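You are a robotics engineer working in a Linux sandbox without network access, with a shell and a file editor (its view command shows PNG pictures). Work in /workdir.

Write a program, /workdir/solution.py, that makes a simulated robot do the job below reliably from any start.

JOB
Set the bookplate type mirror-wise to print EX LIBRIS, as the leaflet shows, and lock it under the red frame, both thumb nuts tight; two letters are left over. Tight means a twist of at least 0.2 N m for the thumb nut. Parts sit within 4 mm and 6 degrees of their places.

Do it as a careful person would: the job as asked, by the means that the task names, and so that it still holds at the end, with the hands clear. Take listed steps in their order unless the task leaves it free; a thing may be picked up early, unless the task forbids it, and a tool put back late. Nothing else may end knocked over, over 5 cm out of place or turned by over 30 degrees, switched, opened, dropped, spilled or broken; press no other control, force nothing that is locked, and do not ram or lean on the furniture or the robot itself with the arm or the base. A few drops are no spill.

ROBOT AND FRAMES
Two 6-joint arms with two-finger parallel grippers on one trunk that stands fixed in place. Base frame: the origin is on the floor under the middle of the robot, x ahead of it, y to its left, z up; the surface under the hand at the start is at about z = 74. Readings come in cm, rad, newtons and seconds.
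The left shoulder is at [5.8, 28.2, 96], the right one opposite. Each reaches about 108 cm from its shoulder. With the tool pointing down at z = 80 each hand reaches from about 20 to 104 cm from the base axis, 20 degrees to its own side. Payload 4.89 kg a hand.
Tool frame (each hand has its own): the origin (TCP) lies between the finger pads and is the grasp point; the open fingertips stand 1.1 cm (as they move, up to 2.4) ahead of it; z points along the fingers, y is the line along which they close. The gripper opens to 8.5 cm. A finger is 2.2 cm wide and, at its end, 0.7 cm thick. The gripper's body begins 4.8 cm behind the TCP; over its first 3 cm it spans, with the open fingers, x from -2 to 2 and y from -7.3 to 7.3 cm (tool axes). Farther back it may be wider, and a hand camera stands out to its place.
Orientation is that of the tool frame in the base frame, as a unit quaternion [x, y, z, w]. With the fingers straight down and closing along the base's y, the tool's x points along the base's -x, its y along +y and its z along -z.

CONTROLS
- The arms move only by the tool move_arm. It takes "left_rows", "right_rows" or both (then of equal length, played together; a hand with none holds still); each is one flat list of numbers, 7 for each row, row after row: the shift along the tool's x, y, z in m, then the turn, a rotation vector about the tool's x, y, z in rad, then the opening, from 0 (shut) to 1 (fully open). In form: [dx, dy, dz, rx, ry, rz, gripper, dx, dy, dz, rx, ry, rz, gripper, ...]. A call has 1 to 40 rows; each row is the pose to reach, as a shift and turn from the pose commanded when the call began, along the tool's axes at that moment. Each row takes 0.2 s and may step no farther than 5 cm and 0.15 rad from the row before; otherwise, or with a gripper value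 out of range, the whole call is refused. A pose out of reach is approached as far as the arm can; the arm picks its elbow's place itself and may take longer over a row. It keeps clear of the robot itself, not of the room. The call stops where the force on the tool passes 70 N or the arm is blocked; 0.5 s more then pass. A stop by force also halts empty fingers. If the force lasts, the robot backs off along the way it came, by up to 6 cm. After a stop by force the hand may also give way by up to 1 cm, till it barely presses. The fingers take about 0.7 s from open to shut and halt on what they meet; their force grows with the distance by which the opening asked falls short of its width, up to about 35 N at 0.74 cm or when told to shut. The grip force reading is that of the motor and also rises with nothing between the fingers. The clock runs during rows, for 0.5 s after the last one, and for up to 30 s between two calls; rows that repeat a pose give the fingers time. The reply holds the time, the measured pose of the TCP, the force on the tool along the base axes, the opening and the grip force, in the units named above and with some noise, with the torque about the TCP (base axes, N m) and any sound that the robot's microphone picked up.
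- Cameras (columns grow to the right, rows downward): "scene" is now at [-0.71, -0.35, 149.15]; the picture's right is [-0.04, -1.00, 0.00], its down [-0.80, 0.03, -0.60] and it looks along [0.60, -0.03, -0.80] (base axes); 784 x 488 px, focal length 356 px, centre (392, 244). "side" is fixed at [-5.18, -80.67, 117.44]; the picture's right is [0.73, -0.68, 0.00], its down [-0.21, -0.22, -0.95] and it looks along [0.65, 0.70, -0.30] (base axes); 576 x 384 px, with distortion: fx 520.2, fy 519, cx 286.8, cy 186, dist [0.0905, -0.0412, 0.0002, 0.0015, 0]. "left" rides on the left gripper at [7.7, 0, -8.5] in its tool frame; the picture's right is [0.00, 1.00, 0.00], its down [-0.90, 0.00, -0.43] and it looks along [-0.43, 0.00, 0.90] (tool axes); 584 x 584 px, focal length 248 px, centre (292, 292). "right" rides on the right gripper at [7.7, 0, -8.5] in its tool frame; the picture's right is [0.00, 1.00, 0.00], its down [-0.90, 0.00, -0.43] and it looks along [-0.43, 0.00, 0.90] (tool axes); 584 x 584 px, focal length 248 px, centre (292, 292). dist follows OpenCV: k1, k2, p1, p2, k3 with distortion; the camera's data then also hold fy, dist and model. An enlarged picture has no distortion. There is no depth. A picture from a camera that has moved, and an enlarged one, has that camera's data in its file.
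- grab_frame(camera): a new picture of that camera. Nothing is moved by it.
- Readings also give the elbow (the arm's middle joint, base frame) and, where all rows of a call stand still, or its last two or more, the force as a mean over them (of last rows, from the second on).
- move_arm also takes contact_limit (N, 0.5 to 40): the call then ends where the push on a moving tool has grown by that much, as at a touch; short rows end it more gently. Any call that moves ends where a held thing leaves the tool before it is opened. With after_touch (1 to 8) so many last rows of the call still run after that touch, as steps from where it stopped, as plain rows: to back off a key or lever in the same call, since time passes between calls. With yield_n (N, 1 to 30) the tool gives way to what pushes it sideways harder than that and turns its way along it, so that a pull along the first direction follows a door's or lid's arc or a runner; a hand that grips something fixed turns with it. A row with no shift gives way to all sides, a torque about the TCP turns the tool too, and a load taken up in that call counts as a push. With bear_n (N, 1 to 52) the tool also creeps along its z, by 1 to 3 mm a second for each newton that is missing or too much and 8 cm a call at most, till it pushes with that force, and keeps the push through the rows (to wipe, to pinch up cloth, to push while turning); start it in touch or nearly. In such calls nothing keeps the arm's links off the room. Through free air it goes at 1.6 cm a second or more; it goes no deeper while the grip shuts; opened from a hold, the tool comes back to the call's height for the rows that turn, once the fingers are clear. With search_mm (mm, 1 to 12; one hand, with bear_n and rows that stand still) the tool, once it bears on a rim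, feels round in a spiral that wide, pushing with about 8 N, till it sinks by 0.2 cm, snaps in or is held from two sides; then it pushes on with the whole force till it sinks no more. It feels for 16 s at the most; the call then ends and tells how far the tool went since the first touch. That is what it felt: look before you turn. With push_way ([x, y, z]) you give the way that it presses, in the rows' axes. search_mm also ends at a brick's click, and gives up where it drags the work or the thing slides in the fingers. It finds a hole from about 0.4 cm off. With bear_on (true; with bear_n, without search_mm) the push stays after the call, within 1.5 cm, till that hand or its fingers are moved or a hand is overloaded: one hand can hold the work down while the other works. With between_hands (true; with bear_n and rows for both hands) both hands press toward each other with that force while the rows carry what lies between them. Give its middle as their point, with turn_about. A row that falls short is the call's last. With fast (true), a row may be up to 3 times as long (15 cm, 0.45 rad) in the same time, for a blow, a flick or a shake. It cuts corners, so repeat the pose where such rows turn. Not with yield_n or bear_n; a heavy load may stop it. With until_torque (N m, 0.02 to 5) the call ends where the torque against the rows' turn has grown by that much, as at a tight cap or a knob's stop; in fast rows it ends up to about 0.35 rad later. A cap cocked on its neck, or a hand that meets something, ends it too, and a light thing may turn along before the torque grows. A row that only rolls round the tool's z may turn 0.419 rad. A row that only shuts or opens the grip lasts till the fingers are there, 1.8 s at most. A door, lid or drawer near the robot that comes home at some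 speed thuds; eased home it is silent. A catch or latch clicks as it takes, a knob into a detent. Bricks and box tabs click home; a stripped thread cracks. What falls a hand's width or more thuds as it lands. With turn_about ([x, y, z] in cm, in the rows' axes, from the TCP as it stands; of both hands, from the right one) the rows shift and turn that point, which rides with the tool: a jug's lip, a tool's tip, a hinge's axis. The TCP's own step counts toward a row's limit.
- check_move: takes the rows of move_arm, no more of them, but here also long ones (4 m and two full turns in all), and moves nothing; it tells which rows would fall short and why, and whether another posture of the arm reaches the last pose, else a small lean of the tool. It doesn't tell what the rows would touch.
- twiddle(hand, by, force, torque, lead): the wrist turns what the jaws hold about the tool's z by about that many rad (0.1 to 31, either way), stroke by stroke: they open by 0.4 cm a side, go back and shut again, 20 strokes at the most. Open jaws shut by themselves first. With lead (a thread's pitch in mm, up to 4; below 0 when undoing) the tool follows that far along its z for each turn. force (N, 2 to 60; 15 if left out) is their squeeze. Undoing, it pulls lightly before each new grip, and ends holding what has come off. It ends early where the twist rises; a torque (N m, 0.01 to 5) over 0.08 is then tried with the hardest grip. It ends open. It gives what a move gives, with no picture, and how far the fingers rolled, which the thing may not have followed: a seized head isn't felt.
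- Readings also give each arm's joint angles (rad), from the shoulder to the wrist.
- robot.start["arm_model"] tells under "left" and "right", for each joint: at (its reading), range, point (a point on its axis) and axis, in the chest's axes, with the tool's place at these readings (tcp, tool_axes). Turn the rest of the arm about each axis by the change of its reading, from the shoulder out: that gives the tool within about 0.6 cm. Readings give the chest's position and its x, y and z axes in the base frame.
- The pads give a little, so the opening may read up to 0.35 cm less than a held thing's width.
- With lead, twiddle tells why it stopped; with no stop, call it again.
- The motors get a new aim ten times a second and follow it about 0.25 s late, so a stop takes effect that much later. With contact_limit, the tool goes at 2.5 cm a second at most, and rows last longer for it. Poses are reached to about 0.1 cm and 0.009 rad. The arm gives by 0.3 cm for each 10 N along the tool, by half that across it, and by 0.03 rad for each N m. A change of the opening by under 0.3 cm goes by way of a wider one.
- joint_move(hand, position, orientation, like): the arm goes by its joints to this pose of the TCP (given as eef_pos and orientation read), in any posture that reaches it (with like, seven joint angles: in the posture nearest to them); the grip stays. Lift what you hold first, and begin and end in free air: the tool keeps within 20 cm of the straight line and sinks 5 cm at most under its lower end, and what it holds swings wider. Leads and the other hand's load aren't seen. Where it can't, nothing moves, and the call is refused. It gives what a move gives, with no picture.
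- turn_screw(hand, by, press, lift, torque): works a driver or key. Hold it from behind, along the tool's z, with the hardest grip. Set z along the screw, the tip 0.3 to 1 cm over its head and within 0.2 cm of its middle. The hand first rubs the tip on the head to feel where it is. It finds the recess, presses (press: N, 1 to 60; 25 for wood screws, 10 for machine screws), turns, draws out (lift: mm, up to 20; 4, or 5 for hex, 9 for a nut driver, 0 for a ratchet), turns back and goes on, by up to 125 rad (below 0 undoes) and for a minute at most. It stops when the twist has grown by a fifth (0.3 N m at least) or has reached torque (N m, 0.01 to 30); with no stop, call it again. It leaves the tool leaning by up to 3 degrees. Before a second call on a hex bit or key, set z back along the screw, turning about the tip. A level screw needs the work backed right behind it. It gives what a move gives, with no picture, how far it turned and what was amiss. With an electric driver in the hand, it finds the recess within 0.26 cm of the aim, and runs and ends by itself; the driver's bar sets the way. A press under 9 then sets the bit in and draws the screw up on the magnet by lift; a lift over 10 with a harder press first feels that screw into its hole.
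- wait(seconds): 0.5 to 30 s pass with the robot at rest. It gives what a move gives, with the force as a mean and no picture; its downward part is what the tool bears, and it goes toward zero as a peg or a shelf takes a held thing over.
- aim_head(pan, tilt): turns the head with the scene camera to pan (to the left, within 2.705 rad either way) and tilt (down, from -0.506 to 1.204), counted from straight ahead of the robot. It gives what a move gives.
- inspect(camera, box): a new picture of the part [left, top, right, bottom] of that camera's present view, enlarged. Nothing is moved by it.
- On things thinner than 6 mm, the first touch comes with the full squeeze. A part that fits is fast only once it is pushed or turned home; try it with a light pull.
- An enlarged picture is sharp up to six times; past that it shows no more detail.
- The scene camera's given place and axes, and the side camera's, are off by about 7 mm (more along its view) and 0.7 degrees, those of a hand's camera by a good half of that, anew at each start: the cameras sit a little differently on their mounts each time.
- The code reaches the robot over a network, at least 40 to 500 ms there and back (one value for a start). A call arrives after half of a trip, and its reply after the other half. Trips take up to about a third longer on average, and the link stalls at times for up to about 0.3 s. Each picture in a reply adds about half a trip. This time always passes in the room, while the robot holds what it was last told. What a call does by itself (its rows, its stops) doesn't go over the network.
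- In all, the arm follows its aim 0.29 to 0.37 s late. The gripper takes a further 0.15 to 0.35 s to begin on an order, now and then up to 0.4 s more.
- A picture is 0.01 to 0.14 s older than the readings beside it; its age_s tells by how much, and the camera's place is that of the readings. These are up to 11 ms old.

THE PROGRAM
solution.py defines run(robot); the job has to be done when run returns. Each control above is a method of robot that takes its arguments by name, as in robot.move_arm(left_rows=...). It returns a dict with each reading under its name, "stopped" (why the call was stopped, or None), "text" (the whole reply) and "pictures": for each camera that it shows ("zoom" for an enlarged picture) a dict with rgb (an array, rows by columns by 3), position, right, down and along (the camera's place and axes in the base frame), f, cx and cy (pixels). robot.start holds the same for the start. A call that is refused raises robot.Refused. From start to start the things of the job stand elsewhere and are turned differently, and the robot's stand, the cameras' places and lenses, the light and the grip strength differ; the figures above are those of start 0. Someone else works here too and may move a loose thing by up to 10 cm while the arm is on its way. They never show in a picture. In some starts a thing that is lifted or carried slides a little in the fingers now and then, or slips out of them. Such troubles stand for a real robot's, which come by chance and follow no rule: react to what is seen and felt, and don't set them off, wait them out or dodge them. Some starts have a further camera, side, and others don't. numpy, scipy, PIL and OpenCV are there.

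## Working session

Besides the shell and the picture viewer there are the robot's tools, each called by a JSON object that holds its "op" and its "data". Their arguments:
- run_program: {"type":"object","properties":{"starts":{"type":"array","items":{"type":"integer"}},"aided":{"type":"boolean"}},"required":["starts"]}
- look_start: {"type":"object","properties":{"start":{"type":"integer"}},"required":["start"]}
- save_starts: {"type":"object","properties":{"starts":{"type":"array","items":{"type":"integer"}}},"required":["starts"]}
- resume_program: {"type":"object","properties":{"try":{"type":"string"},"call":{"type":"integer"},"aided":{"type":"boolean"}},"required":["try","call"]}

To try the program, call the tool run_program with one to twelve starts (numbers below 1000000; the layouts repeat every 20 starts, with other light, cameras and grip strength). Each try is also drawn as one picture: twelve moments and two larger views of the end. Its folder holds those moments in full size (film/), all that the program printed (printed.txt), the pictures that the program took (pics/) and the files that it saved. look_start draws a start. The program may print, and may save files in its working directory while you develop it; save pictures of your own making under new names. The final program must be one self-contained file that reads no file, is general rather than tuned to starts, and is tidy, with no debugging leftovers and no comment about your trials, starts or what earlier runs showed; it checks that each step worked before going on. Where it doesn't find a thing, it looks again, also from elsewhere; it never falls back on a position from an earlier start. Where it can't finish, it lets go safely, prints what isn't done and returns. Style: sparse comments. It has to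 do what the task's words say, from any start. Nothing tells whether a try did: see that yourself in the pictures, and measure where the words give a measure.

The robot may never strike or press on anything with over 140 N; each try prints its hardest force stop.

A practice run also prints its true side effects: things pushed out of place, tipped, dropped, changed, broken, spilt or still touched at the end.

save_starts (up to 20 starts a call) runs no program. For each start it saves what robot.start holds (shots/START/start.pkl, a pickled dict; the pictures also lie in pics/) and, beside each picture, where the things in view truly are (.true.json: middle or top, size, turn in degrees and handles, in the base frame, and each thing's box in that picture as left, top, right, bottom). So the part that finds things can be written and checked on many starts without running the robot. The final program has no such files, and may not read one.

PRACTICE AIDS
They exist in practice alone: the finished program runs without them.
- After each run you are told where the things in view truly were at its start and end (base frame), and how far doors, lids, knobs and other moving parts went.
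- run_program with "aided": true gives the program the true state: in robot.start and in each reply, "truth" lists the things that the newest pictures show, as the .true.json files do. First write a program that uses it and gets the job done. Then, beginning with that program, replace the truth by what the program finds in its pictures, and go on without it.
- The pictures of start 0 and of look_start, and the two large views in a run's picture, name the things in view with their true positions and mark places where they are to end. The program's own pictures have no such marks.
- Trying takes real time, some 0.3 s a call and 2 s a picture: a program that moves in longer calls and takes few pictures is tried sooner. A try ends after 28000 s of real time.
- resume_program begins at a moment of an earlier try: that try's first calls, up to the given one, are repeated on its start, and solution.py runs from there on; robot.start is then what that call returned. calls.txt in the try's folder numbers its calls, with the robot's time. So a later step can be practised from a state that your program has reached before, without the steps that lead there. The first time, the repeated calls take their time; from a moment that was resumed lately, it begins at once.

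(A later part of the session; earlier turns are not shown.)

{"op": "run_program", "data": {"starts": [42,44,40,47], "aided": true}}

```text
start 42: the program ran to its end; ended at 797 s after 402 calls; force stops 0; side effects: none; picture: runs/008_start42/film.png
truly, at the start (base frame, cm): type bed middle [53.4, -14.4, 76.6], turned -116.0 degrees; letter e block middle [66.7, -3.1, 75.4], turned -118.0 degrees; letter x block middle [69.9, -9.0, 75.4], turned -60.0 degrees; star block middle [73.6, 37.7, 75.4], turned 110.0 degrees; letter l block middle [70.8, -13.6, 75.4], turned -4.0 degrees; letter i block middle [52.0, 14.4, 75.4], turned -64.0 degrees; letter b block middle [55.0, 33.4, 75.4], turned -93.0 degrees; letter r block middle [54.6, 20.0, 75.4], turned -24.0 degrees; letter i block middle [52.7, 0.8, 75.4], turned -6.0 degrees; letter s block middle [57.2, 6.6, 75.4], turned 119.0 degrees; locking frame middle [69.5, -41.0, 76.3], turned -90.0 degrees; thumb nut middle [46.0, -44.2, 74.7], turned 89.0 degrees; thumb nut middle [84.5, -35.2, 74.7], turned 109.0 degrees; letter f block middle [64.2, 18.0, 76.2], turned -88.0 degrees; letter p block middle [71.1, 20.5, 76.2], turned -88.0 degrees; type board middle [67.8, 15.8, 74.5], turned -88.0 degrees
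truly, at the end (base frame, cm): type bed middle [53.2, -14.4, 76.6], turned -116.0 degrees; letter e block middle [56.2, -8.4, 76.8], turned 64.0 degrees; letter x block middle [55.3, -10.1, 76.8], turned -116.0 degrees; star block middle [54.5, -11.7, 76.8], turned 64.0 degrees; letter l block middle [53.8, -13.1, 76.8], turned 64.0 degrees; letter i block middle [51.0, -19.0, 76.8], turned -116.0 degrees; letter b block middle [52.5, -15.8, 76.8], turned 64.0 degrees; letter r block middle [51.7, -17.5, 76.8], turned 64.0 degrees; letter i block middle [53.2, -14.4, 76.8], turned -116.0 degrees; letter s block middle [50.3, -20.3, 76.8], turned 64.0 degrees; locking frame middle [53.3, -14.3, 77.6], turned 63.0 degrees; thumb nut middle [46.0, -44.2, 74.7], turned 89.0 degrees; thumb nut middle [84.5, -35.2, 74.7], turned 109.0 degrees
Looking again: a part is not where it was
Looking again: a part slipped out of the fingers
Looking again: a part slipped out of the fingers
Looking again: letter 1 of the line is not in its place
Looking again: a part is not where it was
Looking again: the type bed was not found
Looking again: the type bed was not found
Looking again: the type bed was not found
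Looking again: the type bed was not found
Looking again: the type bed was not found
Looking again: the type bed was not found
Looking again: the type bed was not found
Looking again: the type bed was not found
Not done: letters EX*LIBRIS are not set; the frame is not on; 2 thumb nut(s) not tight
t 755.1 real 1133

start 44: the program ran to its end; ended at 853 s after 418 calls; force stops 0; side effects: none; picture: runs/008_start44/film.png
truly, at the start (base frame, cm): type bed middle [62.4, -9.0, 76.6], turned -102.0 degrees; letter e block middle [70.7, 19.8, 75.4], turned -42.0 degrees; letter x block middle [75.3, 20.2, 75.4], turned -5.0 degrees; star block middle [36.4, 35.2, 75.4], turned -119.0 degrees; letter l block middle [54.1, 41.8, 75.4], turned 72.0 degrees; letter i block middle [73.6, 29.5, 75.4], turned 87.0 degrees; letter b block middle [47.0, 26.9, 75.4], turned 3.0 degrees; letter r block middle [51.8, 20.6, 75.4], turned 62.0 degrees; letter i block middle [53.0, 5.7, 75.4], turned 147.0 degrees; letter s block middle [41.2, 7.6, 75.4], turned -43.0 degrees; locking frame middle [64.5, -36.0, 76.3], turned -90.0 degrees; thumb nut middle [49.0, -14.6, 74.7], turned -6.0 degrees; thumb nut middle [52.7, -49.1, 75.3], turned -53.0 degrees; letter f block middle [58.0, 24.3, 76.2], turned -90.0 degrees; letter p block middle [65.0, 26.6, 76.2], turned -90.0 degrees; type board middle [61.5, 22.0, 74.5], turned -90.0 degrees
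truly, at the end (base frame, cm): type bed middle [62.4, -9.0, 76.6], turned -102.0 degrees; letter e block middle [63.7, -2.4, 76.8], turned 78.0 degrees; letter x block middle [63.3, -4.2, 76.8], turned -102.0 degrees; star block middle [63.0, -6.0, 76.8], turned 78.0 degrees; letter l block middle [62.6, -7.5, 76.8], turned 78.0 degrees; letter i block middle [61.3, -13.9, 76.8], turned 78.0 degrees; letter b block middle [62.0, -10.4, 76.8], turned 78.0 degrees; letter r block middle [61.6, -12.3, 76.8], turned 78.0 degrees; letter i block middle [62.3, -8.9, 76.8], turned 78.0 degrees; letter s block middle [61.0, -15.3, 76.8], turned -102.0 degrees; locking frame middle [62.3, -9.0, 77.6], turned 78.0 degrees; thumb nut middle [49.0, -14.6, 74.7], turned -6.0 degrees; thumb nut middle [52.7, -49.1, 75.3], turned -53.0 degrees
Looking again: letter 1 of the line is not in its place
Looking again: a part is not where it was
Looking again: the type bed was not found
Looking again: the type bed was not found
Looking again: the type bed was not found
Looking again: the type bed was not found
Looking again: the type bed was not found
Looking again: the type bed was not found
Looking again: the type bed was not found
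Looking again: the type bed was not found
Looking again: the type bed was not found
Looking again: the type bed was not found
Looking again: the type bed was not found
Not done: letters EX*LIBRIS are not set; the frame is not on; 2 thumb nut(s) not tight
t 782.3 real 1151

start 40: the program ran to its end; ended at 2211 s after 1100 calls; force stops 0; side effects: none; picture: runs/008_start40/film.png
truly, at the start (base frame, cm): type bed middle [51.5, -9.8, 76.6], turned -178.0 degrees; letter e block middle [72.5, 18.7, 75.4], turned 99.0 degrees; letter x block middle [46.9, 27.7, 75.4], turned -7.0 degrees; star block middle [52.0, 15.4, 75.4], turned 14.0 degrees; letter l block middle [52.1, 4.4, 75.4], turned 6.0 degrees; letter i block middle [68.1, -9.3, 75.4], turned -115.0 degrees; letter b block middle [72.0, 22.9, 75.4], turned 59.0 degrees; letter r block middle [67.0, 0.2, 75.4], turned 5.0 degrees; letter i block middle [52.4, 23.7, 74.6], turned 146.0 degrees; letter s block middle [61.5, 6.9, 76.2], turned -131.0 degrees; locking frame middle [65.3, -41.4, 76.3], turned -87.0 degrees; thumb nut middle [51.6, -33.7, 74.7], turned -151.0 degrees; thumb nut middle [58.8, -31.2, 75.5], turned 45.0 degrees; bookplate leaflet middle [83.8, -13.4, 87.3], turned -89.0 degrees; letter p block middle [65.0, 21.6, 76.2], turned -90.0 degrees; letter f block middle [58.0, 19.3, 76.2], turned -90.0 degrees
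truly, at the end (base frame, cm): type bed middle [51.5, -9.8, 76.6], turned -178.0 degrees; letter e block middle [58.2, -9.7, 76.8], turned 2.0 degrees; letter x block middle [56.3, -9.7, 76.8], turned 2.0 degrees; star block middle [54.5, -9.7, 76.8], turned 2.0 degrees; letter l block middle [53.0, -9.8, 76.8], turned 2.0 degrees; letter i block middle [51.6, -9.8, 76.8], turned 2.0 degrees; letter b block middle [50.0, -9.9, 76.8], turned 2.0 degrees; letter r block middle [48.0, -10.0, 76.8], turned 1.0 degrees; letter i block middle [43.1, 7.5, 74.6], turned 135.0 degrees; letter s block middle [61.5, 6.9, 76.2], turned -131.0 degrees; locking frame middle [65.3, -41.4, 76.3], turned -87.0 degrees; thumb nut middle [51.6, -33.7, 74.7], turned -151.0 degrees; thumb nut middle [58.8, -31.2, 75.5], turned 45.0 degrees
Looking again: a part slipped out of the fingers
Looking again: letter 4 of the line is not in its place
Looking again: a way to grip a part was not found
Looking again: a way to grip a part was not found
Not done: letters IS are not set; the frame is not on; 2 thumb nut(s) not tight
t 2210.9 real 2484

start 47: the program ran to its end; ended at 1900 s after 767 calls; force stops 0; side effects: none; picture: runs/008_start47/film.png
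truly, at the start (base frame, cm): type bed middle [73.4, -10.0, 76.6], turned -164.0 degrees; letter e block middle [73.7, 9.2, 75.4], turned -87.0 degrees; letter x block middle [68.6, 37.3, 75.4], turned -17.0 degrees; star block middle [60.3, 19.6, 75.4], turned 38.0 degrees; letter l block middle [66.8, 42.9, 75.4], turned 102.0 degrees; letter i block middle [76.8, 36.5, 76.2], turned -92.0 degrees; letter b block middle [59.9, 31.3, 75.4], turned 157.0 degrees; letter r block middle [89.7, 30.2, 75.4], turned -2.0 degrees; letter i block middle [87.6, 34.9, 75.4], turned -96.0 degrees; letter s block middle [78.4, 1.7, 75.4], turned 84.0 degrees; locking frame middle [77.4, -31.5, 76.3], turned -87.0 degrees; thumb nut middle [64.3, 4.5, 74.7], turned 162.0 degrees; thumb nut middle [69.1, -40.8, 75.5], turned 141.0 degrees; letter f block middle [73.0, 29.3, 76.2], turned -90.0 degrees; frame rest middle [74.4, -31.7, 75.0], turned -87.0 degrees; type board middle [76.5, 27.0, 74.5], turned -90.0 degrees
truly, at the end (base frame, cm): type bed middle [73.4, -10.0, 76.6], turned -164.0 degrees; letter e block middle [79.9, -8.1, 76.8], turned 16.0 degrees; letter x block middle [78.1, -8.7, 76.8], turned 16.0 degrees; star block middle [76.3, -9.1, 76.8], turned 16.0 degrees; letter l block middle [74.8, -9.6, 76.8], turned 16.0 degrees; letter i block middle [68.6, -11.3, 76.8], turned -164.0 degrees; letter b block middle [72.0, -10.3, 76.8], turned 16.0 degrees; letter r block middle [70.1, -10.9, 76.8], turned 16.0 degrees; letter i block middle [73.5, -9.9, 76.8], turned -164.0 degrees; letter s block middle [67.1, -11.8, 76.8], turned -164.0 degrees; locking frame middle [73.3, -10.0, 77.6], turned 16.0 degrees; thumb nut middle [64.3, 4.5, 74.7], turned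 162.0 degrees; thumb nut middle [69.1, -40.8, 75.5], turned 141.0 degrees
Looking again: a part slipped out of the fingers
Looking again: letter 1 of the line is not in its place
Looking again: a part is not where it was
Looking again: a part is not where it was
Looking again: the left arm did not get to its place
Looking again: a part is not where it was
Looking again: a part is not where it was
Looking again: a part is not where it was
Looking again: a part is not where it was
Looking again: the block E was not found
Looking again: the block E was not found
Looking again: the block E was not found
Looking again: the block E was not found
Not done: letters EX*LIBRIS are not set; the frame is not on; 2 thumb nut(s) not tight
t 1899.9 real 2290
```

```bash
cd /workdir; cut -c1-230 runs/008_start44/dev.txt | head -210
```

```text
   0   > survey #0
  48    cal left [ 0.3  -0.38  0.14] [-0.19 -0.03 -0.22] bed@[62.38 -9.   76.41] tilt0 yaw78.1 q0.00 | true type b err[-0.02  0.   -0.19] tilt0 yaw-102.0
  48  found bed(62,-8,0|0.00) frame(65,-36,0|0.95) board(61,21,0|0.79) rest(61,-36,0|0.79) X(74,20,0|0.85) E(70,19,0|0.86) P(64,26,0|0.84) R(51,20,0|0.82) L(53,41,0|0.87) B(46,26,0|0.83) F(57,24,0|0.85) I(73,29,0|0.86) S(41,7,0|0.
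  48  > set_block #23
  83   exam1 #25 0.85 E@[70.68 19.78 75.43] tilt0 yaw-41.7 q0.85 | true e bloc err[-0.02 -0.02  0.03] tilt0 yaw-42.0
  83   > pick #25 l E@[70.68 19.78 75.43] tilt0 yaw-41.7 q0.85  
  90    exam2 #28 0.87 E@[70.72 19.76 75.19] tilt0 yaw-42.1 q0.91 | true e bloc err[ 0.02 -0.04 -0.21] tilt0 yaw-42.0
  98    feel6 short -0.16 [ 0.11 -0.   -0.15] F [-0.3, -0.1, -0.1] 
 104    align [ 0.01  0.08 -0.04] 0.24
 106    > put_aside #35 l
 110     hold #37 [ 0.14  0.   -0.12] [-0.07  0.    0.06] w 2.6 q0.66 | true e bloc err[ 0.09 -0.11 -0.42] tilt1 yaw-45.0
 113     feel4 short -0.20 [ 0.09  0.53 -0.08] F [-0.4, -0.4, -0.5] 
 116     feel3 short -0.02 [-0.02 -0.13  0.09] F [0.4, 0.1, -0.2] 
 119  > set_block #41
 122   exam1 #43 0.80 E@[45.36 -2.53 75.43] tilt0 yaw-44.0 q0.80 | true e bloc err[-0.04 -0.03  0.03] tilt0 yaw-45.0
 122   > pick #43 l E@[45.36 -2.53 75.43] tilt0 yaw-44.0 q0.80  
 130    exam2 #45 0.75 E@[45.39 -2.56 75.17] tilt0 yaw-44.3 q0.75 | true e bloc err[-0.01 -0.06 -0.23] tilt0 yaw-45.0
 141    feel6 short -0.08 [ 0.05  0.36 -0.07] F [0.1, -0.4, -0.1] 
 147    align [-0.02  0.01 -0.05] 0.27
 156   hold #55 [ 0.02 -0.04 -0.03] [0.04 0.12 0.03] w 2.6 q0.87 | true e bloc err[ 0.05  0.02 -0.29] tilt0 yaw78.0
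 156   check_bed #56 bed[-0.   -0.04  0.  ][-0.    0.   -0.03]|0.77
 161   feel6 short -0.05 [-0.07 -0.   -0.05] F [-0.4, 0.2, -0.7] 
 166   align [-0.01 -0.   -0.04] 0.37
 169   feel14 short 0.05 [-0.03 -0.11  0.05] F [0.3, 0.2, -0.5] 
 173   feel4 short 0.18 [-0.08 -0.17  0.02] F [-0.4, -1.7, -0.9] stop
 177   check_bed #67 bed[ 0.01 -0.01  0.  ][-0.    0.    0.03]|0.72 E-0.01+0.03+0|0.65
 177  > set_block #67
 183   exam1 #69 0.89 X@[75.22 20.2  75.43] tilt0 yaw-5.1 q0.89 | true x bloc err[-0.08 -0.    0.03] tilt0 yaw-5.0
 183   > pick #69 l X@[75.22 20.2  75.43] tilt0 yaw-5.1 q0.89  
 188    exam2 #72 0.91 X@[75.32 20.17 75.13] tilt0 yaw-5.1 q0.91 | true x bloc err[ 0.02 -0.03 -0.27] tilt0 yaw-5.0
 193    feel6 short 0.01 [-0.13  0.11  0.01] F [0.2, 0.0, 0.4] 
 195    align [-0.02 -0.02 -0.11] 0.19
 202   hold #77 [-0.01 -0.01 -0.22] [-0.02  1.6   0.02] w 2.58 q0.86 | true x bloc err[ 0.04 -0.03 -0.23] tilt1 yaw-102.0
 202   check_bed #78 bed[0.02 0.07 0.  ][ 0.   -0.   -0.09]|0.79 E+0.01+0.04+0|0.75
 207   feel6 short -0.06 [-0.01  0.1  -0.06] F [0.4, -0.1, 0.1] 
 211   align [ 0.02  0.01 -0.02] 0.15
 214   feel14 short 0.08 [-0.06 -0.03  0.08] F [3.2, -0.8, 0.2] 
 218   feel4 short 0.23 [ 0.03 -0.25 -0.12] F [-1.9, -3.9, -0.7] 
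 223   check_bed #88 bed[ 0.01 -0.06  0.  ][0.   0.   0.13]|0.84 E+0.01-0.02+1|0.79 X+0.03-0.03-0|0.83
 223  > set_block #88
 232   exam1 #91 0.91 *@[36.41 35.16 75.43] tilt0 yaw61.4 q0.91 | true star b err[ 0.01 -0.04  0.03] tilt0 yaw-119.0
 232   > pick #91 l *@[36.41 35.16 75.43] tilt0 yaw61.4 q0.91  
 238    exam2 #94 0.94 *@[36.43 35.21 75.15] tilt0 yaw61.2 q0.94 | true star b err[ 0.03  0.01 -0.25] tilt0 yaw-119.0
 243    feel6 short 0.21 [0.19 0.08 0.22] F [0.6, 0.9, 0.3] 
 248    align [-0.05 -0.03 -0.03] 0.28
 260   hold #103 [-0.09 -0.01  0.04] [-0.04  0.23  0.01] w 2.6 q0.90 | true star b err[ 0.01  0.01 -0.29] tilt0 yaw79.0
 260   check_bed #104 bed[-0.01  0.04  0.  ][ 0.   -0.   -0.05]|0.83 E+0.01-0.02+0|0.85 X+0.02-0.03-0|0.85
 265   feel6 short -0.04 [-0.12 -0.29 -0.03] F [-0.1, -0.6, 0.4] 
 270   align [-0.04  0.02  0.06] 0.27
 273   feel14 short 0.07 [0.04 0.01 0.07] F [-2.3, 0.5, 0.1] 
 275   feel4 short 0.56 [-0.09 -0.56 -0.04] F [-0.7, -0.2, 2.0] stop
 279   feel8 short 0.29 [-0.11 -0.27  0.02] F [-1.4, -1.9, 3.3] stop
 284   check_bed #116 bed[-0.01 -0.01  0.  ][0. 0. 0.]|0.84 E-0.00-0.00-0|0.84 X+0.01-0.01+0|0.86 *-0.00-0.01+0|0.85
 284  > set_block #116
 293   exam1 #119 0.91 L@[54.12 41.68 75.43] tilt0 yaw72.9 q0.91 | true l bloc err[ 0.02 -0.12  0.03] tilt0 yaw72.0
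 293   > pick #119 l L@[54.12 41.68 75.43] tilt0 yaw72.9 q0.91  
 299    exam2 #122 0.92 L@[54.12 41.71 75.25] tilt0 yaw72.8 q0.92 | true l bloc err[ 0.02 -0.09 -0.15] tilt0 yaw72.0
 304    feel6 short 0.13 [ 0.1  -0.14  0.14] F [0.3, -0.9, -0.4] 
 308    align [ 0.02  0.03 -0.02] 0.14
 316   hold #129 [-0.01 -0.03 -0.02] [0.01 0.07 0.04] w 2.62 q0.90 | true l bloc err[ 0.06 -0.04 -0.2 ] tilt0 yaw78.0
 316   check_bed #130 bed[-0.01 -0.03  0.  ][-0.    0.   -0.02]|0.75
 321   feel6 short -0.04 [ 0.25 -0.22 -0.03] F [0.1, 0.5, 0.0] 
 326   align [-0.   -0.05 -0.06] 0.21
 329   feel14 short -0.01 [-0.02 -0.03 -0.01] F [-0.4, 1.3, -0.2] 
 333   feel4 short 0.21 [-0.03 -0.21  0.13] F [-1.0, -2.0, 0.1] stop
 338   check_bed #141 bed[-0.01 -0.    0.  ][-0.  0.  0.]|0.79 E+0.08-0.00-0|0.81 X+0.01-0.01+0|0.84 *+0.01-0.00+0|0.87 L+0.03-0.02-0|0.88
 338  > set_block #141
 345   exam1 #144 0.87 I@[52.97  5.68 75.43] tilt0 yaw147.5 q0.87 | true i bloc err[-0.03 -0.02  0.03] tilt0 yaw147.0
 345   > pick #144 l I@[52.97  5.68 75.43] tilt0 yaw147.5 q0.87  
 351    exam2 #147 0.88 I@[53.01  5.66 75.2 ] tilt0 yaw147.6 q0.88 | true i bloc err[ 0.01 -0.04 -0.2 ] tilt0 yaw147.0
 356    feel6 short 0.06 [ 0.07 -0.03  0.06] F [0.7, 0.1, -0.2] 
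 358    align [-0.03  0.02 -0.06] 0.20
 365   hold #153 [-0.04 -0.01 -0.01] [-0.07 -0.04 -0.06] w 2.58 q0.90 | true i bloc err[-0.01 -0.08 -0.24] tilt0 yaw78.0
 365   check_bed #154 bed[0.03 0.05 0.  ][-0.   -0.    0.03]|0.86 E+0.01-0.00-0|0.78 X+0.01-0.00+0|0.89 *+0.01+0.00+0|0.90 L+0.00-0.03+1|0.81
 370   feel6 short -0.04 [-0.01 -0.04 -0.04] F [-0.3, 0.2, 0.5] 
 376   align [ 0.   -0.05 -0.09] 0.40
 378   feel14 short 0.48 [0.08 0.07 0.48] F [-2.7, 1.7, 8.5] 
 381   hold #163 [ 0.   -0.   -0.05] [-0.06 -0.3  -0.03] w 2.58 q0.90 | true i bloc err[-0.01 -0.07 -0.36] tilt0 yaw78.0
 381   check_bed #164 bed[ 0.03 -0.   -0.  ][-0.   -0.   -0.01]|0.86 E+0.03-0.00-0|0.85 X+0.03+0.00+0|0.89 *+0.03+0.01+0|0.91 L+0.02-0.01-1|0.82
 386   feel6 short 0.02 [0.1  0.09 0.02] F [-0.3, 0.5, 0.6] 
 391   align [-0.01 -0.02  0.11] 0.28
 394   feel14 short -0.05 [-0.06 -0.02 -0.05] F [-1.0, 0.5, 1.6] 
 398   feel4 short 0.30 [-0.06 -0.3   0.07] F [0.5, -2.1, 0.2] stop
 402   check_bed #175 bed[-0.03 -0.    0.  ][-0.    0.    0.02]|0.86 E+0.02-0.00-0|0.82 X+0.03-0.00-0|0.87 *+0.03+0.00-0|0.88 L+0.03-0.01+0|0.85 I+0.01+0.04-0|0.72
 402  > set_block #175
 410   exam1 #178 0.82 B@[47.   26.85 75.43] tilt0 yaw3.2 q0.82 | true b bloc err[ 0.   -0.05  0.03] tilt0 yaw3.0
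 410   > pick #178 l B@[47.   26.85 75.43] tilt0 yaw3.2 q0.82  
 416    exam2 #181 0.86 B@[47.05 26.84 75.17] tilt0 yaw3.1 q0.88 | true b bloc err[ 0.05 -0.06 -0.23] tilt0 yaw3.0
 422    feel6 short -0.15 [ 0.01 -0.08 -0.15] F [-0.7, 0.5, -0.1] 
 427    align [-0.04 -0.05 -0.01] 0.41
 434   hold #189 [ 0.02 -0.01 -0.33] [-0.02  1.81  0.04] w 2.62 q0.87 | true b bloc err[ 0.07  0.03 -0.28] tilt2 yaw78.0
 434   check_bed #190 bed[ 0.   -0.03  0.  ][-0.    0.   -0.06]|0.80
 439   feel6 short -0.02 [ 0.08  0.19 -0.02] F [-0.6, -0.5, -0.4] 
 445   align [-0.07 -0.01  0.02] 0.41
 447   feel14 short 0.41 [0.1  0.   0.41] F [-2.2, 0.3, 7.8] 
 450   hold #199 [-0.04 -0.01 -0.02] [-0.04  0.15  0.04] w 2.62 q0.88 | true b bloc err[ 0.04  0.01 -0.31] tilt1 yaw78.0
 450   check_bed #200 bed[0.   0.01 0.  ][-0.    0.    0.05]|0.82
 455   feel6 short 0.21 [-0.1   0.05  0.21] F [-0.1, 0.0, -0.3] 
 459   align [ 0.   -0.    0.02] 0.17
 462   feel14 short -0.08 [ 0.01 -0.01 -0.08] F [-1.3, -0.4, 0.3] 
 466   feel4 short 0.17 [-0.07 -0.16  0.04] F [-0.2, -2.0, 0.6] stop
 470   check_bed #210 bed[-0.02 -0.02  0.  ][-0.    0.   -0.05]|0.83 X+0.00-0.00+0|0.82 *+0.01+0.00+0|0.85 L+0.03-0.03+0|0.91 I+0.01+0.03-0|0.82 B+0.02-0.01+1|0.79
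 470  > set_block #210
 480   exam1 #213 0.84 R@[51.79 20.59 75.38] tilt3 yaw62.3 q0.84 | true r bloc err[-0.01 -0.01 -0.02] tilt0 yaw62.0
 480   > pick #213 l R@[51.79 20.59 75.38] tilt3 yaw62.3 q0.84  
 486    exam2 #215 0.77 R@[51.81 20.6  75.16] tilt0 yaw62.4 q0.92 | true r bloc err[ 0.01 -0.   -0.24] tilt0 yaw62.0
 492    feel6 short -0.02 [ 0.21  0.1  -0.03] F [-0.3, 0.0, 0.4] 
 498    align [-0.06  0.04 -0.01] 0.28
 504   hold #223 [-0.03  0.01  0.03] [-0.09  0.16  0.04] w 2.59 q0.84 | true r bloc err[-0.03 -0.04 -0.23] tilt0 yaw79.0
 504   check_bed #224 bed[-0.02  0.06  0.  ][ 0. -0.  0.]|0.88 E+0.07-0.01+0|0.83 X+0.08-0.00+0|0.88 *+0.08-0.00+0|0.92 L+0.07-0.04+1|0.88 I+0.07+0.04+0|0.85 B+0.06-0.01-0|0.76
 509   feel6 short -0.09 [-0.1  -0.11 -0.09] F [-0.5, 0.0, -0.4] 
 515   align [-0.04 -0.01  0.02] 0.19
 517   feel14 short 0.05 [0.02 0.   0.05] F [0.1, -0.1, 0.4] 
 520   feel4 short 0.64 [-0.12 -0.63  0.  ] F [-0.9, 1.3, 0.0] stop
 523   feel8 short 0.09 [-0.03 -0.09  0.  ] F [-0.4, -4.4, 2.0] 
 528   check_bed #236 bed[ 0.07 -0.02  0.  ][-0.   -0.    0.01]|0.86 E+0.02-0.01+0|0.82 X+0.02-0.00+0|0.88 *+0.03+0.00+0|0.90 L+0.02-0.02+0|0.89 I+0.02+0.04+0|0.83 B+0.02+0.01-0|0.79 R+0.01-0.02-0|0.74
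 528  > set_block #236
 534   exam1 #238 0.84 I@[73.55 29.51 75.4 ] tilt3 yaw87.1 q0.84 | true i bloc err[-0.05  0.01  0.  ] tilt0 yaw87.0
 534   > pick #238 l I@[73.55 29.51 75.4 ] tilt3 yaw87.1 q0.84  
 540    exam2 #241 0.72 I@[73.57 29.52 75.23] tilt0 yaw87.0 q0.92 | true i bloc err[-0.03  0.02 -0.17] tilt0 yaw87.0
 549    feel6 short 0.07 [-0.02 -0.02  0.07] F [-0.1, 0.0, 0.8] 
 555    align [-0.05 -0.01  0.04] 0.26
 561   hold #250 [ 0.02 -0.01 -0.16] [-0.03 -0.05  0.04] w 2.59 q0.92 | true i bloc err[-0.03 -0.02 -0.37] tilt1 yaw79.0
 561   check_bed #251 bed[ 0.  0. -0.][-0.    0.    0.02]|0.88 E+0.02-0.00+0|0.82 X+0.04-0.00+0|0.90 *+0.05+0.01-0|0.92 L+0.05-0.01+0|0.89 I+0.05+0.04+0|0.84 B+0.06+0.00-0|0.78 R+0.05-0.02-1|0.77
 567   feel6 short 0.25 [-0.14  0.08  0.25] F [-0.1, 0.7, 0.5] 
 571   align [ 0.01 -0.01  0.07] 0.23
 574   feel14 short 0.03 [0.   0.07 0.03] F [0.0, 0.2, 0.3] 
 578   feel4 short 0.22 [-0.04 -0.21 -0.06] F [-0.7, -2.8, 0.2] stop
 582   check_bed #261 bed[-0.02  0.01  0.  ][ 0.    0.   -0.03]|0.87 E+0.02-0.00-0|0.81 X+0.02-0.01+0|0.89 *+0.02+0.00+0|0.92 L+0.03-0.03+1|0.88 I+0.03+0.03+0|0.89 B+0.02+0.00+0|0.78 R+0.03-0.02+0|0.81 I+0.03-0.03-0|0.76
 582  > set_block #261
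 587   exam1 #263 0.87 S@[41.22  7.58 75.43] tilt0 yaw137.1 q0.87 | true s bloc err[ 0.02 -0.02  0.03] tilt0 yaw-43.0
 587   > pick #263 l S@[41.22  7.58 75.43] tilt0 yaw137.1 q0.87  
 593    exam2 #266 0.81 S@[41.27  7.55 75.11] tilt0 yaw137.0 q0.81 | true s bloc err[ 0.07 -0.05 -0.29] tilt0 yaw-43.0
 599    feel6 short 0.10 [-0.04 -0.27  0.11] F [0.0, 0.5, -0.5] 
 605    align [0.01 0.04 0.02] 0.56
 611   hold #274 [ 0.06 -0.01 -0.2 ] [-0.05  1.72  0.01] w 2.58 q0.86 | true s bloc err[-0.01  0.04 -0.18] tilt1 yaw-102.0
 611   check_bed #275 bed[0.   0.01 0.  ][0.   0.   0.03]|0.87 X+0.04-0.01+0|0.90 *+0.05-0.01+0|0.93 L+0.06-0.02+0|0.88 I+0.04+0.03-0|0.84 B+0.04+0.00+0|0.76 R+0.05-0.02-0|0.80 I+0.04-0.02+0|0.76
 616   feel6 short 0.01 [0.17 0.08 0.01] F [-0.2, 1.6, 0.0] 
 619   align [-0.02 -0.03 -0.02] 0.22
 623   feel5 short 0.15 [ 0.03 -0.16 -0.07] F [-0.8, -2.0, 0.2] 
 626   feel14 short 0.09 [-0.01  0.06  0.09] F [-0.5, -3.3, 1.1] 
 630   check_bed #284 bed[-0.01 -0.01  0.  ][0. 0. 0.]|0.85 E+0.03-0.00+1|0.82 X+0.04-0.01+0|0.90 *+0.04+0.00-0|0.91 L+0.05-0.01-1|0.89 I+0.04+0.03+0|0.87 B+0.04+0.01-1|0.79 R+0.04-0.01-0|0.80 I+0.03+0.00-2|0.80 S+0.04-0.01-0|0.76
 630  > lay_frame #284
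 673   cal right [-0.71 -0.09  1.07] [-0.75  0.04 -0.47] bed@[62.4  -8.96 76.41] tilt0 yaw77.9 q0.00 | true type b err[-0.    0.04 -0.19] tilt0 yaw-102.0
 679   exam1 #302 0.97 frame@[ 64.59 -35.83  76.28] tilt1 yaw89.9 q0.97 | true lockin err[ 0.09  0.17 -0.02] tilt0 yaw-90.0
 679   > pick #302 r frame@[ 64.59 -35.83  76.28] tilt1 yaw89.9 q0.97  
 684    exam2 #305 0.96 frame@[ 64.55 -36.02  76.08] tilt0 yaw89.9 q0.96 | true lockin err[ 0.05 -0.02 -0.22] tilt0 yaw-90.0
 688    feel6 short 0.14 [-0.11 -0.11  0.15] F [-0.5, 0.2, -0.9] 
 693    align [-0.01  0.07 -0.02] 0.21
 704   hold #314 [-0.06 -0.04 -0.03] [ 0.01  0.22 -0.07] w 5.0 q0.95 | true lockin err[ 0.04 -0.08 -0.25] tilt0 yaw78.0
 704   check_bed #315 bed[-0.02  0.03  0.  ][ 0.   -0.   -0.11]|0.77 B-0.04+0.01-1|0.78 R-0.03-0.02-0|0.82 I-0.03-0.02+0|0.83 S-0.03-0.01+0|0.84
 709   feel6 short 0.02 [-0.05  0.07  0.03] F [0.2, -0.5, -1.2] 
 715   align [0.02 0.06 0.05] 0.34
 719   feel8 short 0.23 [-0.08 -0.06  0.23] F [-1.3, -1.1, 6.0] 
 724   check_bed #325 bed[ 0.02  0.01 -0.  ][-0.   -0.    0.07]|0.65 E-0.01+0.03-0|0.43
 724  TROUBLE letter 1 of the line is not in its place
 724   > survey #325
 731  found bed(62,-8,0|0.65) frame(62,-9,0|0.95) board(61,22,0|0.79) rest(61,-36,0|0.79) P(64,26,0|0.84) F(57,24,0|0.85) nut(48,-14,0|0.79) B(60,-6,89|0.53) nut(52,-48,90|0.51) front 25.0 back 88.7
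 731  > clear_bed #334
 757   exam1 #337 0.43 X@[62.97 -7.42 77.35] tilt166 yaw-173.4 q0.43 | true l bloc err[0.37 0.08 0.55] tilt0 yaw78.0
 769   exam2 #339 0.42 S@[63.53 -7.47 76.87] tilt90 yaw77.4 q0.42 | true l bloc err[0.93 0.03 0.07] tilt0 yaw78.0
 769  TROUBLE a part is not where it was
 769   > survey #339
 782  TROUBLE the type bed was not found
 782   > survey #348
 782  TROUBLE the type bed was not found
 782   > survey #355
 782  TROUBLE the type bed was not found
 782   > survey #362
 782  TROUBLE the type bed was not found
 782   > survey #369
 782  TROUBLE the type bed was not found
 782   > survey #376
 782  TROUBLE the type bed was not found
 782   > survey #383
 782  TROUBLE the type bed was not found
 782   > survey #390
 782  TROUBLE the type bed was not found
 782   > survey #397
 782  TROUBLE the type bed was not found
 782   > survey #404
 782  TROUBLE the type bed was not found
 782   > survey #411
 782  TROUBLE the type bed was not found
```

```bash
cd /workdir; for s in 1 4 5 7 12 18 19; do echo "== $s"; tail -n 8 /tmp/fake_$s.out | cut -c1-200; done
```

```text
== 1
Looking again: a part is not where it was
Looking again: a part is not where it was
Looking again: a part is not where it was
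Looking again: a part is not where it was
Looking again: a part is not where it was
Looking again: a part is not where it was
Not done: the frame is not on; 2 thumb nut(s) not tight
t 638.4000000000007 real 200
== 4
seed 4
The forme is set and locked.
t 847.1999999999998 real 100
== 5
Looking again: a way to grip a part was not found
Looking again: a way to grip a part was not found
Looking again: a way to grip a part was not found
Looking again: a way to grip a part was not found
Looking again: a way to grip a part was not found
Looking again: a way to grip a part was not found
Not done: letters *LIBRIS are not set; the frame is not on; 2 thumb nut(s) not tight
t 259.1999999999998 real 116
== 7
Looking again: a part is not where it was
Looking again: a part is not where it was
Looking again: a part is not where it was
Looking again: a part is not where it was
Looking again: a part is not where it was
Looking again: a part is not where it was
Not done: the frame is not on; 2 thumb nut(s) not tight
t 517.5999999999996 real 145
== 12
Looking again: the type bed was not found
Looking again: the type bed was not found
Looking again: the type bed was not found
Looking again: the type bed was not found
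Looking again: the type bed was not found
Looking again: the type bed was not found
Not done: the frame is not on; 2 thumb nut(s) not tight
t 563.7999999999996 real 158
== 18
seed 18
Looking again: the frame does not sit on its bosses
The forme is set and locked.
t 1041.1999999999998 real 94
== 19
seed 19
Looking again: the frame does not sit on its bosses
Looking again: the frame does not sit on its bosses
The forme is set and locked.
t 1139.4 real 92
```

```bash
cd /workdir; grep -B7 -A5 TROUBLE runs/008_start42/dev.txt | cut -c1-260 | head -62; echo; grep -E "cal " runs/008_*/dev.txt | cut -c1-200
```

```text
 161   feel14 short 0.05 [ 0.   -0.01  0.05] F [-0.4, 0.7, 1.2] 
 163   feel4 short 0.50 [-0.22 -0.45  0.01] F [0.1, 0.4, 1.6] stop
 168   check_bed #74 bed[-0.03 -0.04  0.  ][ 0.   -0.   -0.03]|0.84 E-0.02-0.03+1|0.69 X-0.25+0.02-0|0.75
 168  > set_block #74
 173   exam1 #76 0.83 *@[73.6  37.76 75.44] tilt0 yaw109.8 q0.83 | true star b err[-0.    0.06  0.04] tilt0 yaw110.0
 173   > pick #76 l *@[73.6  37.76 75.44] tilt0 yaw109.8 q0.83  
 178    exam2 #78 -0.88 *@[73.62 37.73 75.24] tilt0 yaw109.7 q-0.88 | true star b err[ 4.62  3.93 -0.16] tilt0 yaw110.0
 178  TROUBLE a part is not where it was
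 178   > survey #78
 188  found bed(53,-14,0|0.84) frame(67,-40,0|0.86) board(67,15,0|0.82) rest(66,-41,0|0.83) P(70,20,0|0.84) B(54,33,0|0.85) L(70,-13,0|0.86) R(54,19,0|0.82) S(57,6,0|0.84) F(64,17,0|0.85) I(52,0,0|0.78) I(51,14,0|0.79) nut(84,-35,0|0.79) nut(45,-44,0|0.80) *(6
 188  > set_block #86
 201   exam1 #88 0.81 *@[69.05 33.85 75.43] tilt0 yaw109.7 q0.81 | true star b err[0.05 0.05 0.03] tilt0 yaw110.0
 201   > pick #88 l *@[69.05 33.85 75.43] tilt0 yaw109.7 q0.81  
--
 237  > set_block #106
 243   exam1 #109 0.88 L@[ 70.72 -13.61  75.44] tilt0 yaw-4.2 q0.88 | true l bloc err[-0.08 -0.01  0.04] tilt0 yaw-4.0
 243   > pick #109 l L@[ 70.72 -13.61  75.44] tilt0 yaw-4.2 q0.88  
 248    exam2 #112 0.90 L@[ 70.75 -13.62  75.26] tilt0 yaw-4.3 q0.90 | true l bloc err[-0.05 -0.02 -0.14] tilt0 yaw-4.0
 252    feel6 short 0.05 [0.01 0.03 0.05] F [0.2, -0.3, -0.3] 
 257    align [ 0.02 -0.04  0.01] 0.12
 262   STOP move_arm stopped in row 13 (left hand): the held thing left the tool; the commanded pose is now the measured one
 262  TROUBLE a part slipped out of the fingers
 262   > survey #119
 269  found bed(53,-14,0|0.87) frame(67,-40,0|0.86) board(67,15,0|0.82) rest(66,-41,0|0.83) P(70,20,0|0.84) B(54,33,0|0.85) R(54,19,0|0.82) S(57,6,0|0.84) F(64,17,0|0.85) I(52,0,0|0.78) I(51,14,0|0.79) nut(84,-35,0|0.79) nut(45,-44,0|0.80) L(66,-13,0|0.88) fro
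 269  > set_block #128
 284   exam1 #131 0.89 L@[ 66.73 -13.43  75.43] tilt0 yaw12.5 q0.89 | true l bloc err[ 0.03 -0.03  0.03] tilt0 yaw12.0
 284   > pick #131 l L@[ 66.73 -13.43  75.43] tilt0 yaw12.5 q0.89  
--
 605   cal right [ 0.09 -0.11 -0.38] [ 0.02 -0.18 -0.44] bed@[ 53.41 -14.41  76.41] tilt0 yaw64.4 q0.00 | true type b err[ 0.01 -0.01 -0.19] tilt0 yaw-116.0
 611   exam1 #286 0.95 frame@[ 69.53 -41.14  76.17] tilt2 yaw89.8 q0.95 | true lockin err[ 0.03 -0.14 -0.13] tilt0 yaw-90.0
 611   > pick #286 r frame@[ 69.53 -41.14  76.17] tilt2 yaw89.8 q0.95  
 616    exam2 #289 0.94 frame@[ 69.54 -41.02  76.21] tilt1 yaw89.7 q0.96 | true lockin err[ 0.04 -0.02 -0.09] tilt0 yaw-90.0
 619    feel6 short 0.03 [ 0.11 -0.03  0.02] F [0.7, -0.3, -0.2] 
 622    align [ 0.   -0.04  0.02] 0.16
 627   STOP move_arm stopped in row 8 (right hand): the held thing left the tool; the commanded pose is now the measured one
 627  TROUBLE a part slipped out of the fingers
 627   > survey #295
 632  found bed(53,-14,0|0.00) frame(67,-40,0|0.87) board(67,16,0|0.82) rest(66,-41,0|0.83) P(70,20,0|0.84) F(64,17,0|0.85) nut(84,-35,0|0.79) nut(45,-44,0|0.80) front 27.5 back 94.7
 632  > lay_frame #303
 644   exam1 #305 0.95 frame@[ 69.41 -41.24  76.34] tilt5 yaw90.1 q0.95 | true lockin err[ 0.01 -0.24  0.04] tilt0 yaw-90.0
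 644   > pick #305 r frame@[ 69.41 -41.24  76.34] tilt5 yaw90.1 q0.95  
--
 669   check_bed #319 bed[-0.1   0.07  0.  ][ 0.   -0.   -0.19]|0.70 B+0.06+0.03-1|0.75 R+0.05-0.00+1|0.72 I+0.03+0.04+1|0.78 S+0.02+0.01+1|0.79
 673   feel6 short -0.04 [-0.05  0.06 -0.03] F [-0.4, 0.4, -1.9] 
 678   align [ 0.07  0.05 -0.04] 0.42
 682   feel8 short 0.46 [0.03 0.01 0.46] F [0.0, 0.7, 0.4] stop
 696   move_arm stopped in row 2 (right hand): it sank and bears again, or is held from two sides; the commanded pose is now the measured one None [[53.33, -14.18, 78.7]] -0.801 , -0.01, 96.01]|chest axes: [[1.0, 0.0001, 0.0001], [-0.0001, 1.0, 0.0], [-0.0001,
 696   feel8 short 0.10 [0.  0.  0.1] F [-0.7, -0.1, 0.8] 
 701   check_bed #331 bed[-0.02  0.1   0.  ][-0.   -0.   -0.44]|0.50 E-0.06-0.00-0|0.24
 701  TROUBLE letter 1 of the line is not in its place
 701   > survey #331
 707  found bed(53,-14,0|0.50) frame(53,-14,0|0.92) board(67,16,0|0.82) rest(66,-41,0|0.83) P(70,20,0|0.84) F(64,17,0|0.85) nut(84,-35,0|0.79) nut(45,-44,0|0.80) I(55,-13,0|0.61) front 27.5 back 94.7
 707  > clear_bed #339
 732   exam1 #342 0.61 I@[ 54.55 -13.23  77.69] tilt109 yaw137.9 q0.61 | true l bloc err[ 0.75 -0.13  0.89] tilt0 yaw64.0
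 742   exam2 #344 0.59 E@[ 53.89 -13.07  76.8 ] tilt94 yaw-27.2 q0.59 | true l bloc err[0.09 0.03 0.  ] tilt0 yaw64.0
 742  TROUBLE a part is not where it was
 742   > survey #344
 755  TROUBLE the type bed was not found
 755   > survey #353
 755  TROUBLE the type bed was not found
 755   > survey #360
 755  TROUBLE the type bed was not found

runs/008_start40/dev.txt:  51    cal left [-0.36 -0.23  0.09] [-0.32  0.51 -0.6 ] bed@[51.46 -9.9  76.41] tilt0 yaw1.7 q0.00 | true type b err[-0.04 -0.1  -0.19] tilt0 yaw-178.0
runs/008_start42/dev.txt:  46    cal left [-0.05  0.12 -0.27] [-0.29 -0.55 -0.63] bed@[ 53.41 -14.41  76.41] tilt0 yaw64.5 q0.00 | true type b err[ 0.01 -0.01 -0.19] tilt0 yaw-116.0
runs/008_start42/dev.txt: 605   cal right [ 0.09 -0.11 -0.38] [ 0.02 -0.18 -0.44] bed@[ 53.41 -14.41  76.41] tilt0 yaw64.4 q0.00 | true type b err[ 0.01 -0.01 -0.19] tilt0 yaw-116.0
runs/008_start44/dev.txt:  48    cal left [ 0.3  -0.38  0.14] [-0.19 -0.03 -0.22] bed@[62.38 -9.   76.41] tilt0 yaw78.1 q0.00 | true type b err[-0.02  0.   -0.19] tilt0 yaw-102.0
runs/008_start44/dev.txt: 673   cal right [-0.71 -0.09  1.07] [-0.75  0.04 -0.47] bed@[62.4  -8.96 76.41] tilt0 yaw77.9 q0.00 | true type b err[-0.    0.04 -0.19] tilt0 yaw-102.0
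runs/008_start47/dev.txt:  45    cal left [ 0.09 -0.75  0.29] [-0.3   0.06  0.05] bed@[73.42 -9.97 76.41] tilt0 yaw15.9 q0.00 | true type b err[ 0.02  0.03 -0.19] tilt0 yaw-164.0
runs/008_start47/dev.txt: 682   cal right [-0.31  0.33 -0.01] [ 0.1  -0.26 -0.18] bed@[73.42 -9.94 76.41] tilt0 yaw15.7 q0.00 | true type b err[ 0.02  0.06 -0.19] tilt0 yaw-164.0
```

```bash
cd /workdir; grep -B9 -A5 TROUBLE runs/008_start40/dev.txt | cut -c1-330 | head -75; tail -n 40 runs/008_start40/dev.txt | cut -c1-200
```

```text
 213   feel4 short 0.31 [-0.31  0.02 -0.03] F [-0.7, -0.1, -0.4] stop
 218   check_bed #90 bed[0.   0.02 0.  ][-0. -0.  0.]|0.87 E+0.05-0.02+1|0.59 X+0.01-0.03+0|0.70 *+0.00-0.01+0|0.82
 218  > set_block #90
 222   exam1 #92 0.89 L@[52.02  4.33 75.43] tilt0 yaw6.3 q0.89 | true l bloc err[-0.08 -0.07  0.03] tilt0 yaw6.0
 222   > pick #92 l L@[52.02  4.33 75.43] tilt0 yaw6.3 q0.89  
 227    exam2 #95 0.90 L@[52.06  4.33 75.16] tilt0 yaw6.2 q0.90 | true l bloc err[-0.04 -0.07 -0.24] tilt0 yaw6.0
 232    feel6 short 0.02 [ 0.09 -0.16  0.01] F [-0.2, 0.0, 0.9] 
 238    align [-0.01 -0.03 -0.07] 0.17
 242   STOP move_arm stopped in row 8 (left hand): the held thing left the tool; the commanded pose is now the measured one
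 242  TROUBLE a part slipped out of the fingers
 242   > survey #102
 249  found bed(51,-9,0|0.87) frame(64,-41,0|0.92) board(61,16,0|0.79) rest(62,-41,0|0.71) P(64,21,0|0.84) B(72,22,0|0.86) S(61,6,0|0.86) R(66,0,0|0.83) I(52,23,90|0.80) F(57,19,0|0.86) I(67,-9,0|0.84) nut(58,-31,0|0.80) nut(51,-33,0|0.77) L(51,4,0|0.82) front 25.5 back 89.9
 249  > set_block #111
 265   exam1 #114 0.88 L@[51.92  4.19 75.43] tilt0 yaw6.4 q0.88 | true l bloc err[-0.08 -0.11  0.03] tilt0 yaw6.0
 265   > pick #114 l L@[51.92  4.19 75.43] tilt0 yaw6.4 q0.88  
--
 276    feel6 short -0.02 [-0.01  0.04 -0.02] F [0.3, 1.0, -0.5] 
 282    align [-0.    0.01 -0.01] 0.26
 287   hold #125 [-0.1  -0.04 -0.15] [0.02 0.29 0.02] w 2.58 q0.91 | true l bloc err[-0.09 -0.05 -0.11] tilt1 yaw2.0
 287   check_bed #126 bed[-0.01 -0.01  0.  ][-0.   -0.   -0.02]|0.87
 292   feel6 short 0.00 [ 0.01 -0.01  0.  ] F [-0.6, -0.3, -0.5] 
 296   align [ 0.   -0.   -0.02] 0.23
 299   feel14 short 0.11 [-0.02  0.05  0.11] F [-0.3, -0.1, 1.7] 
 303   feel4 short 0.38 [-0.37 -0.02 -0.01] F [-0.7, 0.1, 0.5] stop
 307   check_bed #136 bed[-0.01  0.01  0.  ][-0. -0.  0.]|0.87 E+0.14-0.01+1|0.69 X+0.03-0.01+0|0.69 *+0.02+0.00+1|0.78 L-0.00+0.04-5|0.75
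 307  TROUBLE letter 4 of the line is not in its place
 307   > survey #136
 315  found bed(51,-9,0|0.87) frame(64,-41,0|0.92) board(61,16,0|0.79) rest(62,-41,0|0.71) P(64,21,0|0.84) B(72,22,0|0.86) S(61,6,0|0.86) R(66,0,0|0.83) I(52,23,90|0.80) F(57,19,0|0.86) I(67,-9,0|0.84) nut(58,-31,0|0.80) nut(51,-33,0|0.77) P(53,-9,0|0.92) front 25.5 back 89.9
 315  > clear_bed #145
 334   exam1 #148 0.69 F@[53.39 -9.73 76.07] tilt90 yaw9.7 q0.69 | true l bloc err[ 0.49  0.07 -0.73] tilt0 yaw2.0
 345   exam2 #150 0.66 L@[53.34 -9.97 76.06] tilt90 yaw-126.0 q0.67 | true l bloc err[ 0.44 -0.17 -0.74] tilt0 yaw2.0
 345   > pick #150 l L@[53.34 -9.97 76.06] tilt90 yaw-126.0 q0.67  
 345  TROUBLE a way to grip a part was not found
 345   > survey #150
 360  found bed(51,-9,0|0.87) frame(64,-41,0|0.92) board(61,16,0|0.79) rest(62,-41,0|0.71) P(64,21,0|0.84) B(72,22,0|0.86) S(61,6,0|0.86) R(66,0,0|0.83) I(52,23,90|0.80) F(57,19,0|0.86) I(67,-9,0|0.84) nut(58,-31,0|0.80) nut(51,-33,0|0.77) L(53,-9,90|0.67) front 25.5 back 89.9
 360  > clear_bed #159
 377   exam1 #162 0.94 L@[52.91 -9.82 76.84] tilt0 yaw1.9 q0.94 | true l bloc err[ 0.01 -0.02  0.04] tilt0 yaw2.0
 377   > pick #162 l L@[52.91 -9.82 76.84] tilt0 yaw1.9 q0.94  
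--
1693    align [0.04 0.03 0.02] 0.45
1695    > put_aside #837 l
1695     hold #838 [ 0.32  0.08 -0.19] [-0.14  2.19 -0.04] w 2.62 q0.84 | true i bloc err[ 0.16 -0.24 -0.97] tilt90 yaw-58.0
1698     feel4 short -0.03 [-0.06 -0.12  0.03] F [0.7, 0.5, -0.3] 
1700     feel3 short -0.07 [ 0.05  0.02 -0.07] F [-0.1, 0.6, 0.3] 
1703  > set_block #842
1706   exam1 #844 0.97 E@[43.65  6.92 74.13] tilt98 yaw-49.4 q0.97 | true i bloc err[ 0.05 -0.08 -0.47] tilt90 yaw132.0
1706   > pick #844 l E@[43.65  6.92 74.13] tilt98 yaw-49.4 q0.97  
1711    exam2 #846 0.89 P@[43.74  6.82 73.7 ] tilt103 yaw134.3 q0.89 | true i bloc err[ 0.14 -0.18 -0.9 ] tilt90 yaw132.0
1711  TROUBLE a way to grip a part was not found
1711   > survey #846
1720  found bed(51,-9,0|0.87) frame(64,-41,0|0.92) board(61,16,0|0.79) rest(62,-41,0|0.71) P(64,21,0|0.84) S(61,6,0|0.86) F(57,19,0|0.86) nut(58,-31,0|0.80) nut(51,-33,0|0.77) I(43,6,89|0.78) front 25.5 back 89.9
1720  > set_block #855
1739   exam1 #858 0.97 I@[43.63  6.94 74.33] tilt96 yaw-59.1 q0.97 | true i bloc err[ 0.03 -0.06 -0.27] tilt90 yaw132.0
1739   > pick #858 l I@[43.63  6.94 74.33] tilt96 yaw-59.1 q0.97  
2091  > set_block #1039
2094   exam1 #1041 0.97 I@[43.15  7.44 74.27] tilt93 yaw-87.0 q0.97 | true i bloc err[-0.05 -0.06 -0.33] tilt90 yaw134.0
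2094   > pick #1041 l I@[43.15  7.44 74.27] tilt93 yaw-87.0 q0.97  
2099    exam2 #1043 0.94 I@[43.14  7.44 74.22] tilt93 yaw-77.4 q0.94 | true i bloc err[-0.06 -0.06 -0.38] tilt90 yaw134.0
2104    feel6 short 0.14 [-0.13 -0.01  0.15] F [-0.7, -0.4, 0.0] 
2109    align [0.03 0.03 0.04] 0.33
2111    > put_aside #1049 l
2111     hold #1050 [ 0.12 -0.03  0.12] [  4.72  -0.57 179.93] w 2.63 q0.93 | true i bloc err[-0.14  0.03 -0.21] tilt90 yaw-116.0
2113     feel4 short 0.03 [ 0.05 -0.03 -0.03] F [0.4, 0.2, 0.7] 
2116     feel3 short 0.08 [-0.08 -0.01  0.09] F [-1.0, -0.2, 0.0] 
2119  > set_block #1054
2122   exam1 #1056 0.97 I@[42.95  7.32 74.29] tilt98 yaw-65.0 q0.97 | true i bloc err[-0.05 -0.08 -0.31] tilt90 yaw134.0
2122   > pick #1056 l I@[42.95  7.32 74.29] tilt98 yaw-65.0 q0.97  
2128    exam2 #1058 0.94 I@[42.94  7.32 74.22] tilt93 yaw-73.4 q0.94 | true i bloc err[-0.06 -0.08 -0.38] tilt90 yaw134.0
2133    feel6 short 0.05 [0.21 0.03 0.06] F [0.8, 0.0, -0.5] 
2139    align [-0.06  0.02  0.03] 0.21
2140    > put_aside #1064 l
2140     hold #1065 [ 0.01 -0.07  0.12] [  5.4    0.36 179.88] w 2.61 q0.93 | true i bloc err[-0.09 -0.02 -0.23] tilt90 yaw67.0
2142     feel4 short 0.07 [-0.05  0.03 -0.07] F [0.1, 0.6, 0.4] 
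2145     feel3 short 0.04 [ 0.02 -0.    0.04] F [0.0, -0.2, 0.0] 
2148  > set_block #1069
2151   exam1 #1071 0.96 I@[43.09  7.41 74.22] tilt94 yaw-88.8 q0.96 | true i bloc err[-0.01 -0.09 -0.38] tilt90 yaw135.0
2151   > pick #1071 l I@[43.09  7.41 74.22] tilt94 yaw-88.8 q0.96  
2156    exam2 #1073 0.94 I@[43.07  7.41 74.24] tilt94 yaw-71.2 q0.94 | true i bloc err[-0.03 -0.09 -0.36] tilt90 yaw135.0
2161    feel6 short -0.26 [-0.03 -0.04 -0.25] F [-1.0, 0.7, 0.4] 
2167    align [0.06 0.04 0.01] 0.15
2169    > put_aside #1079 l
2169     hold #1080 [-0.   -0.06  0.11] [  5.14   0.12 179.63] w 2.65 q0.93 | true i bloc err[-0.09 -0.   -0.26] tilt90 yaw87.0
2171     feel4 short -0.06 [-0.12 -0.05  0.05] F [0.3, 0.2, 0.6] 
2173     feel3 short 0.01 [0.01 0.06 0.01] F [0.8, -1.0, 1.9] 
2176  > set_block #1084
2180   exam1 #1086 0.96 I@[43.09  7.45 74.2 ] tilt94 yaw-82.0 q0.96 | true i bloc err[-0.01 -0.05 -0.4 ] tilt90 yaw135.0
2180   > pick #1086 l I@[43.09  7.45 74.2 ] tilt94 yaw-82.0 q0.96  
2185    exam2 #1088 0.95 I@[43.08  7.45 74.22] tilt94 yaw-74.2 q0.95 | true i bloc err[-0.02 -0.05 -0.38] tilt90 yaw135.0
2190    feel6 short -0.11 [ 0.02 -0.03 -0.11] F [0.1, -0.8, -0.7] 
2196    align [-0.03 -0.01  0.07] 0.44
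2198    > put_aside #1094 l
2198     hold #1095 [ 0.01 -0.01  0.09] [  -6.09    0.5  -179.67] w 2.59 q0.93 | true i bloc err[-0.04  0.01 -0.22] tilt90 yaw68.0
2200     feel4 short 0.02 [ 0.02  0.06 -0.01] F [-0.8, -0.1, 0.1] 
2202     feel3 short 0.06 [0.04 0.04 0.06] F [0.3, -0.6, 1.2] stop
```

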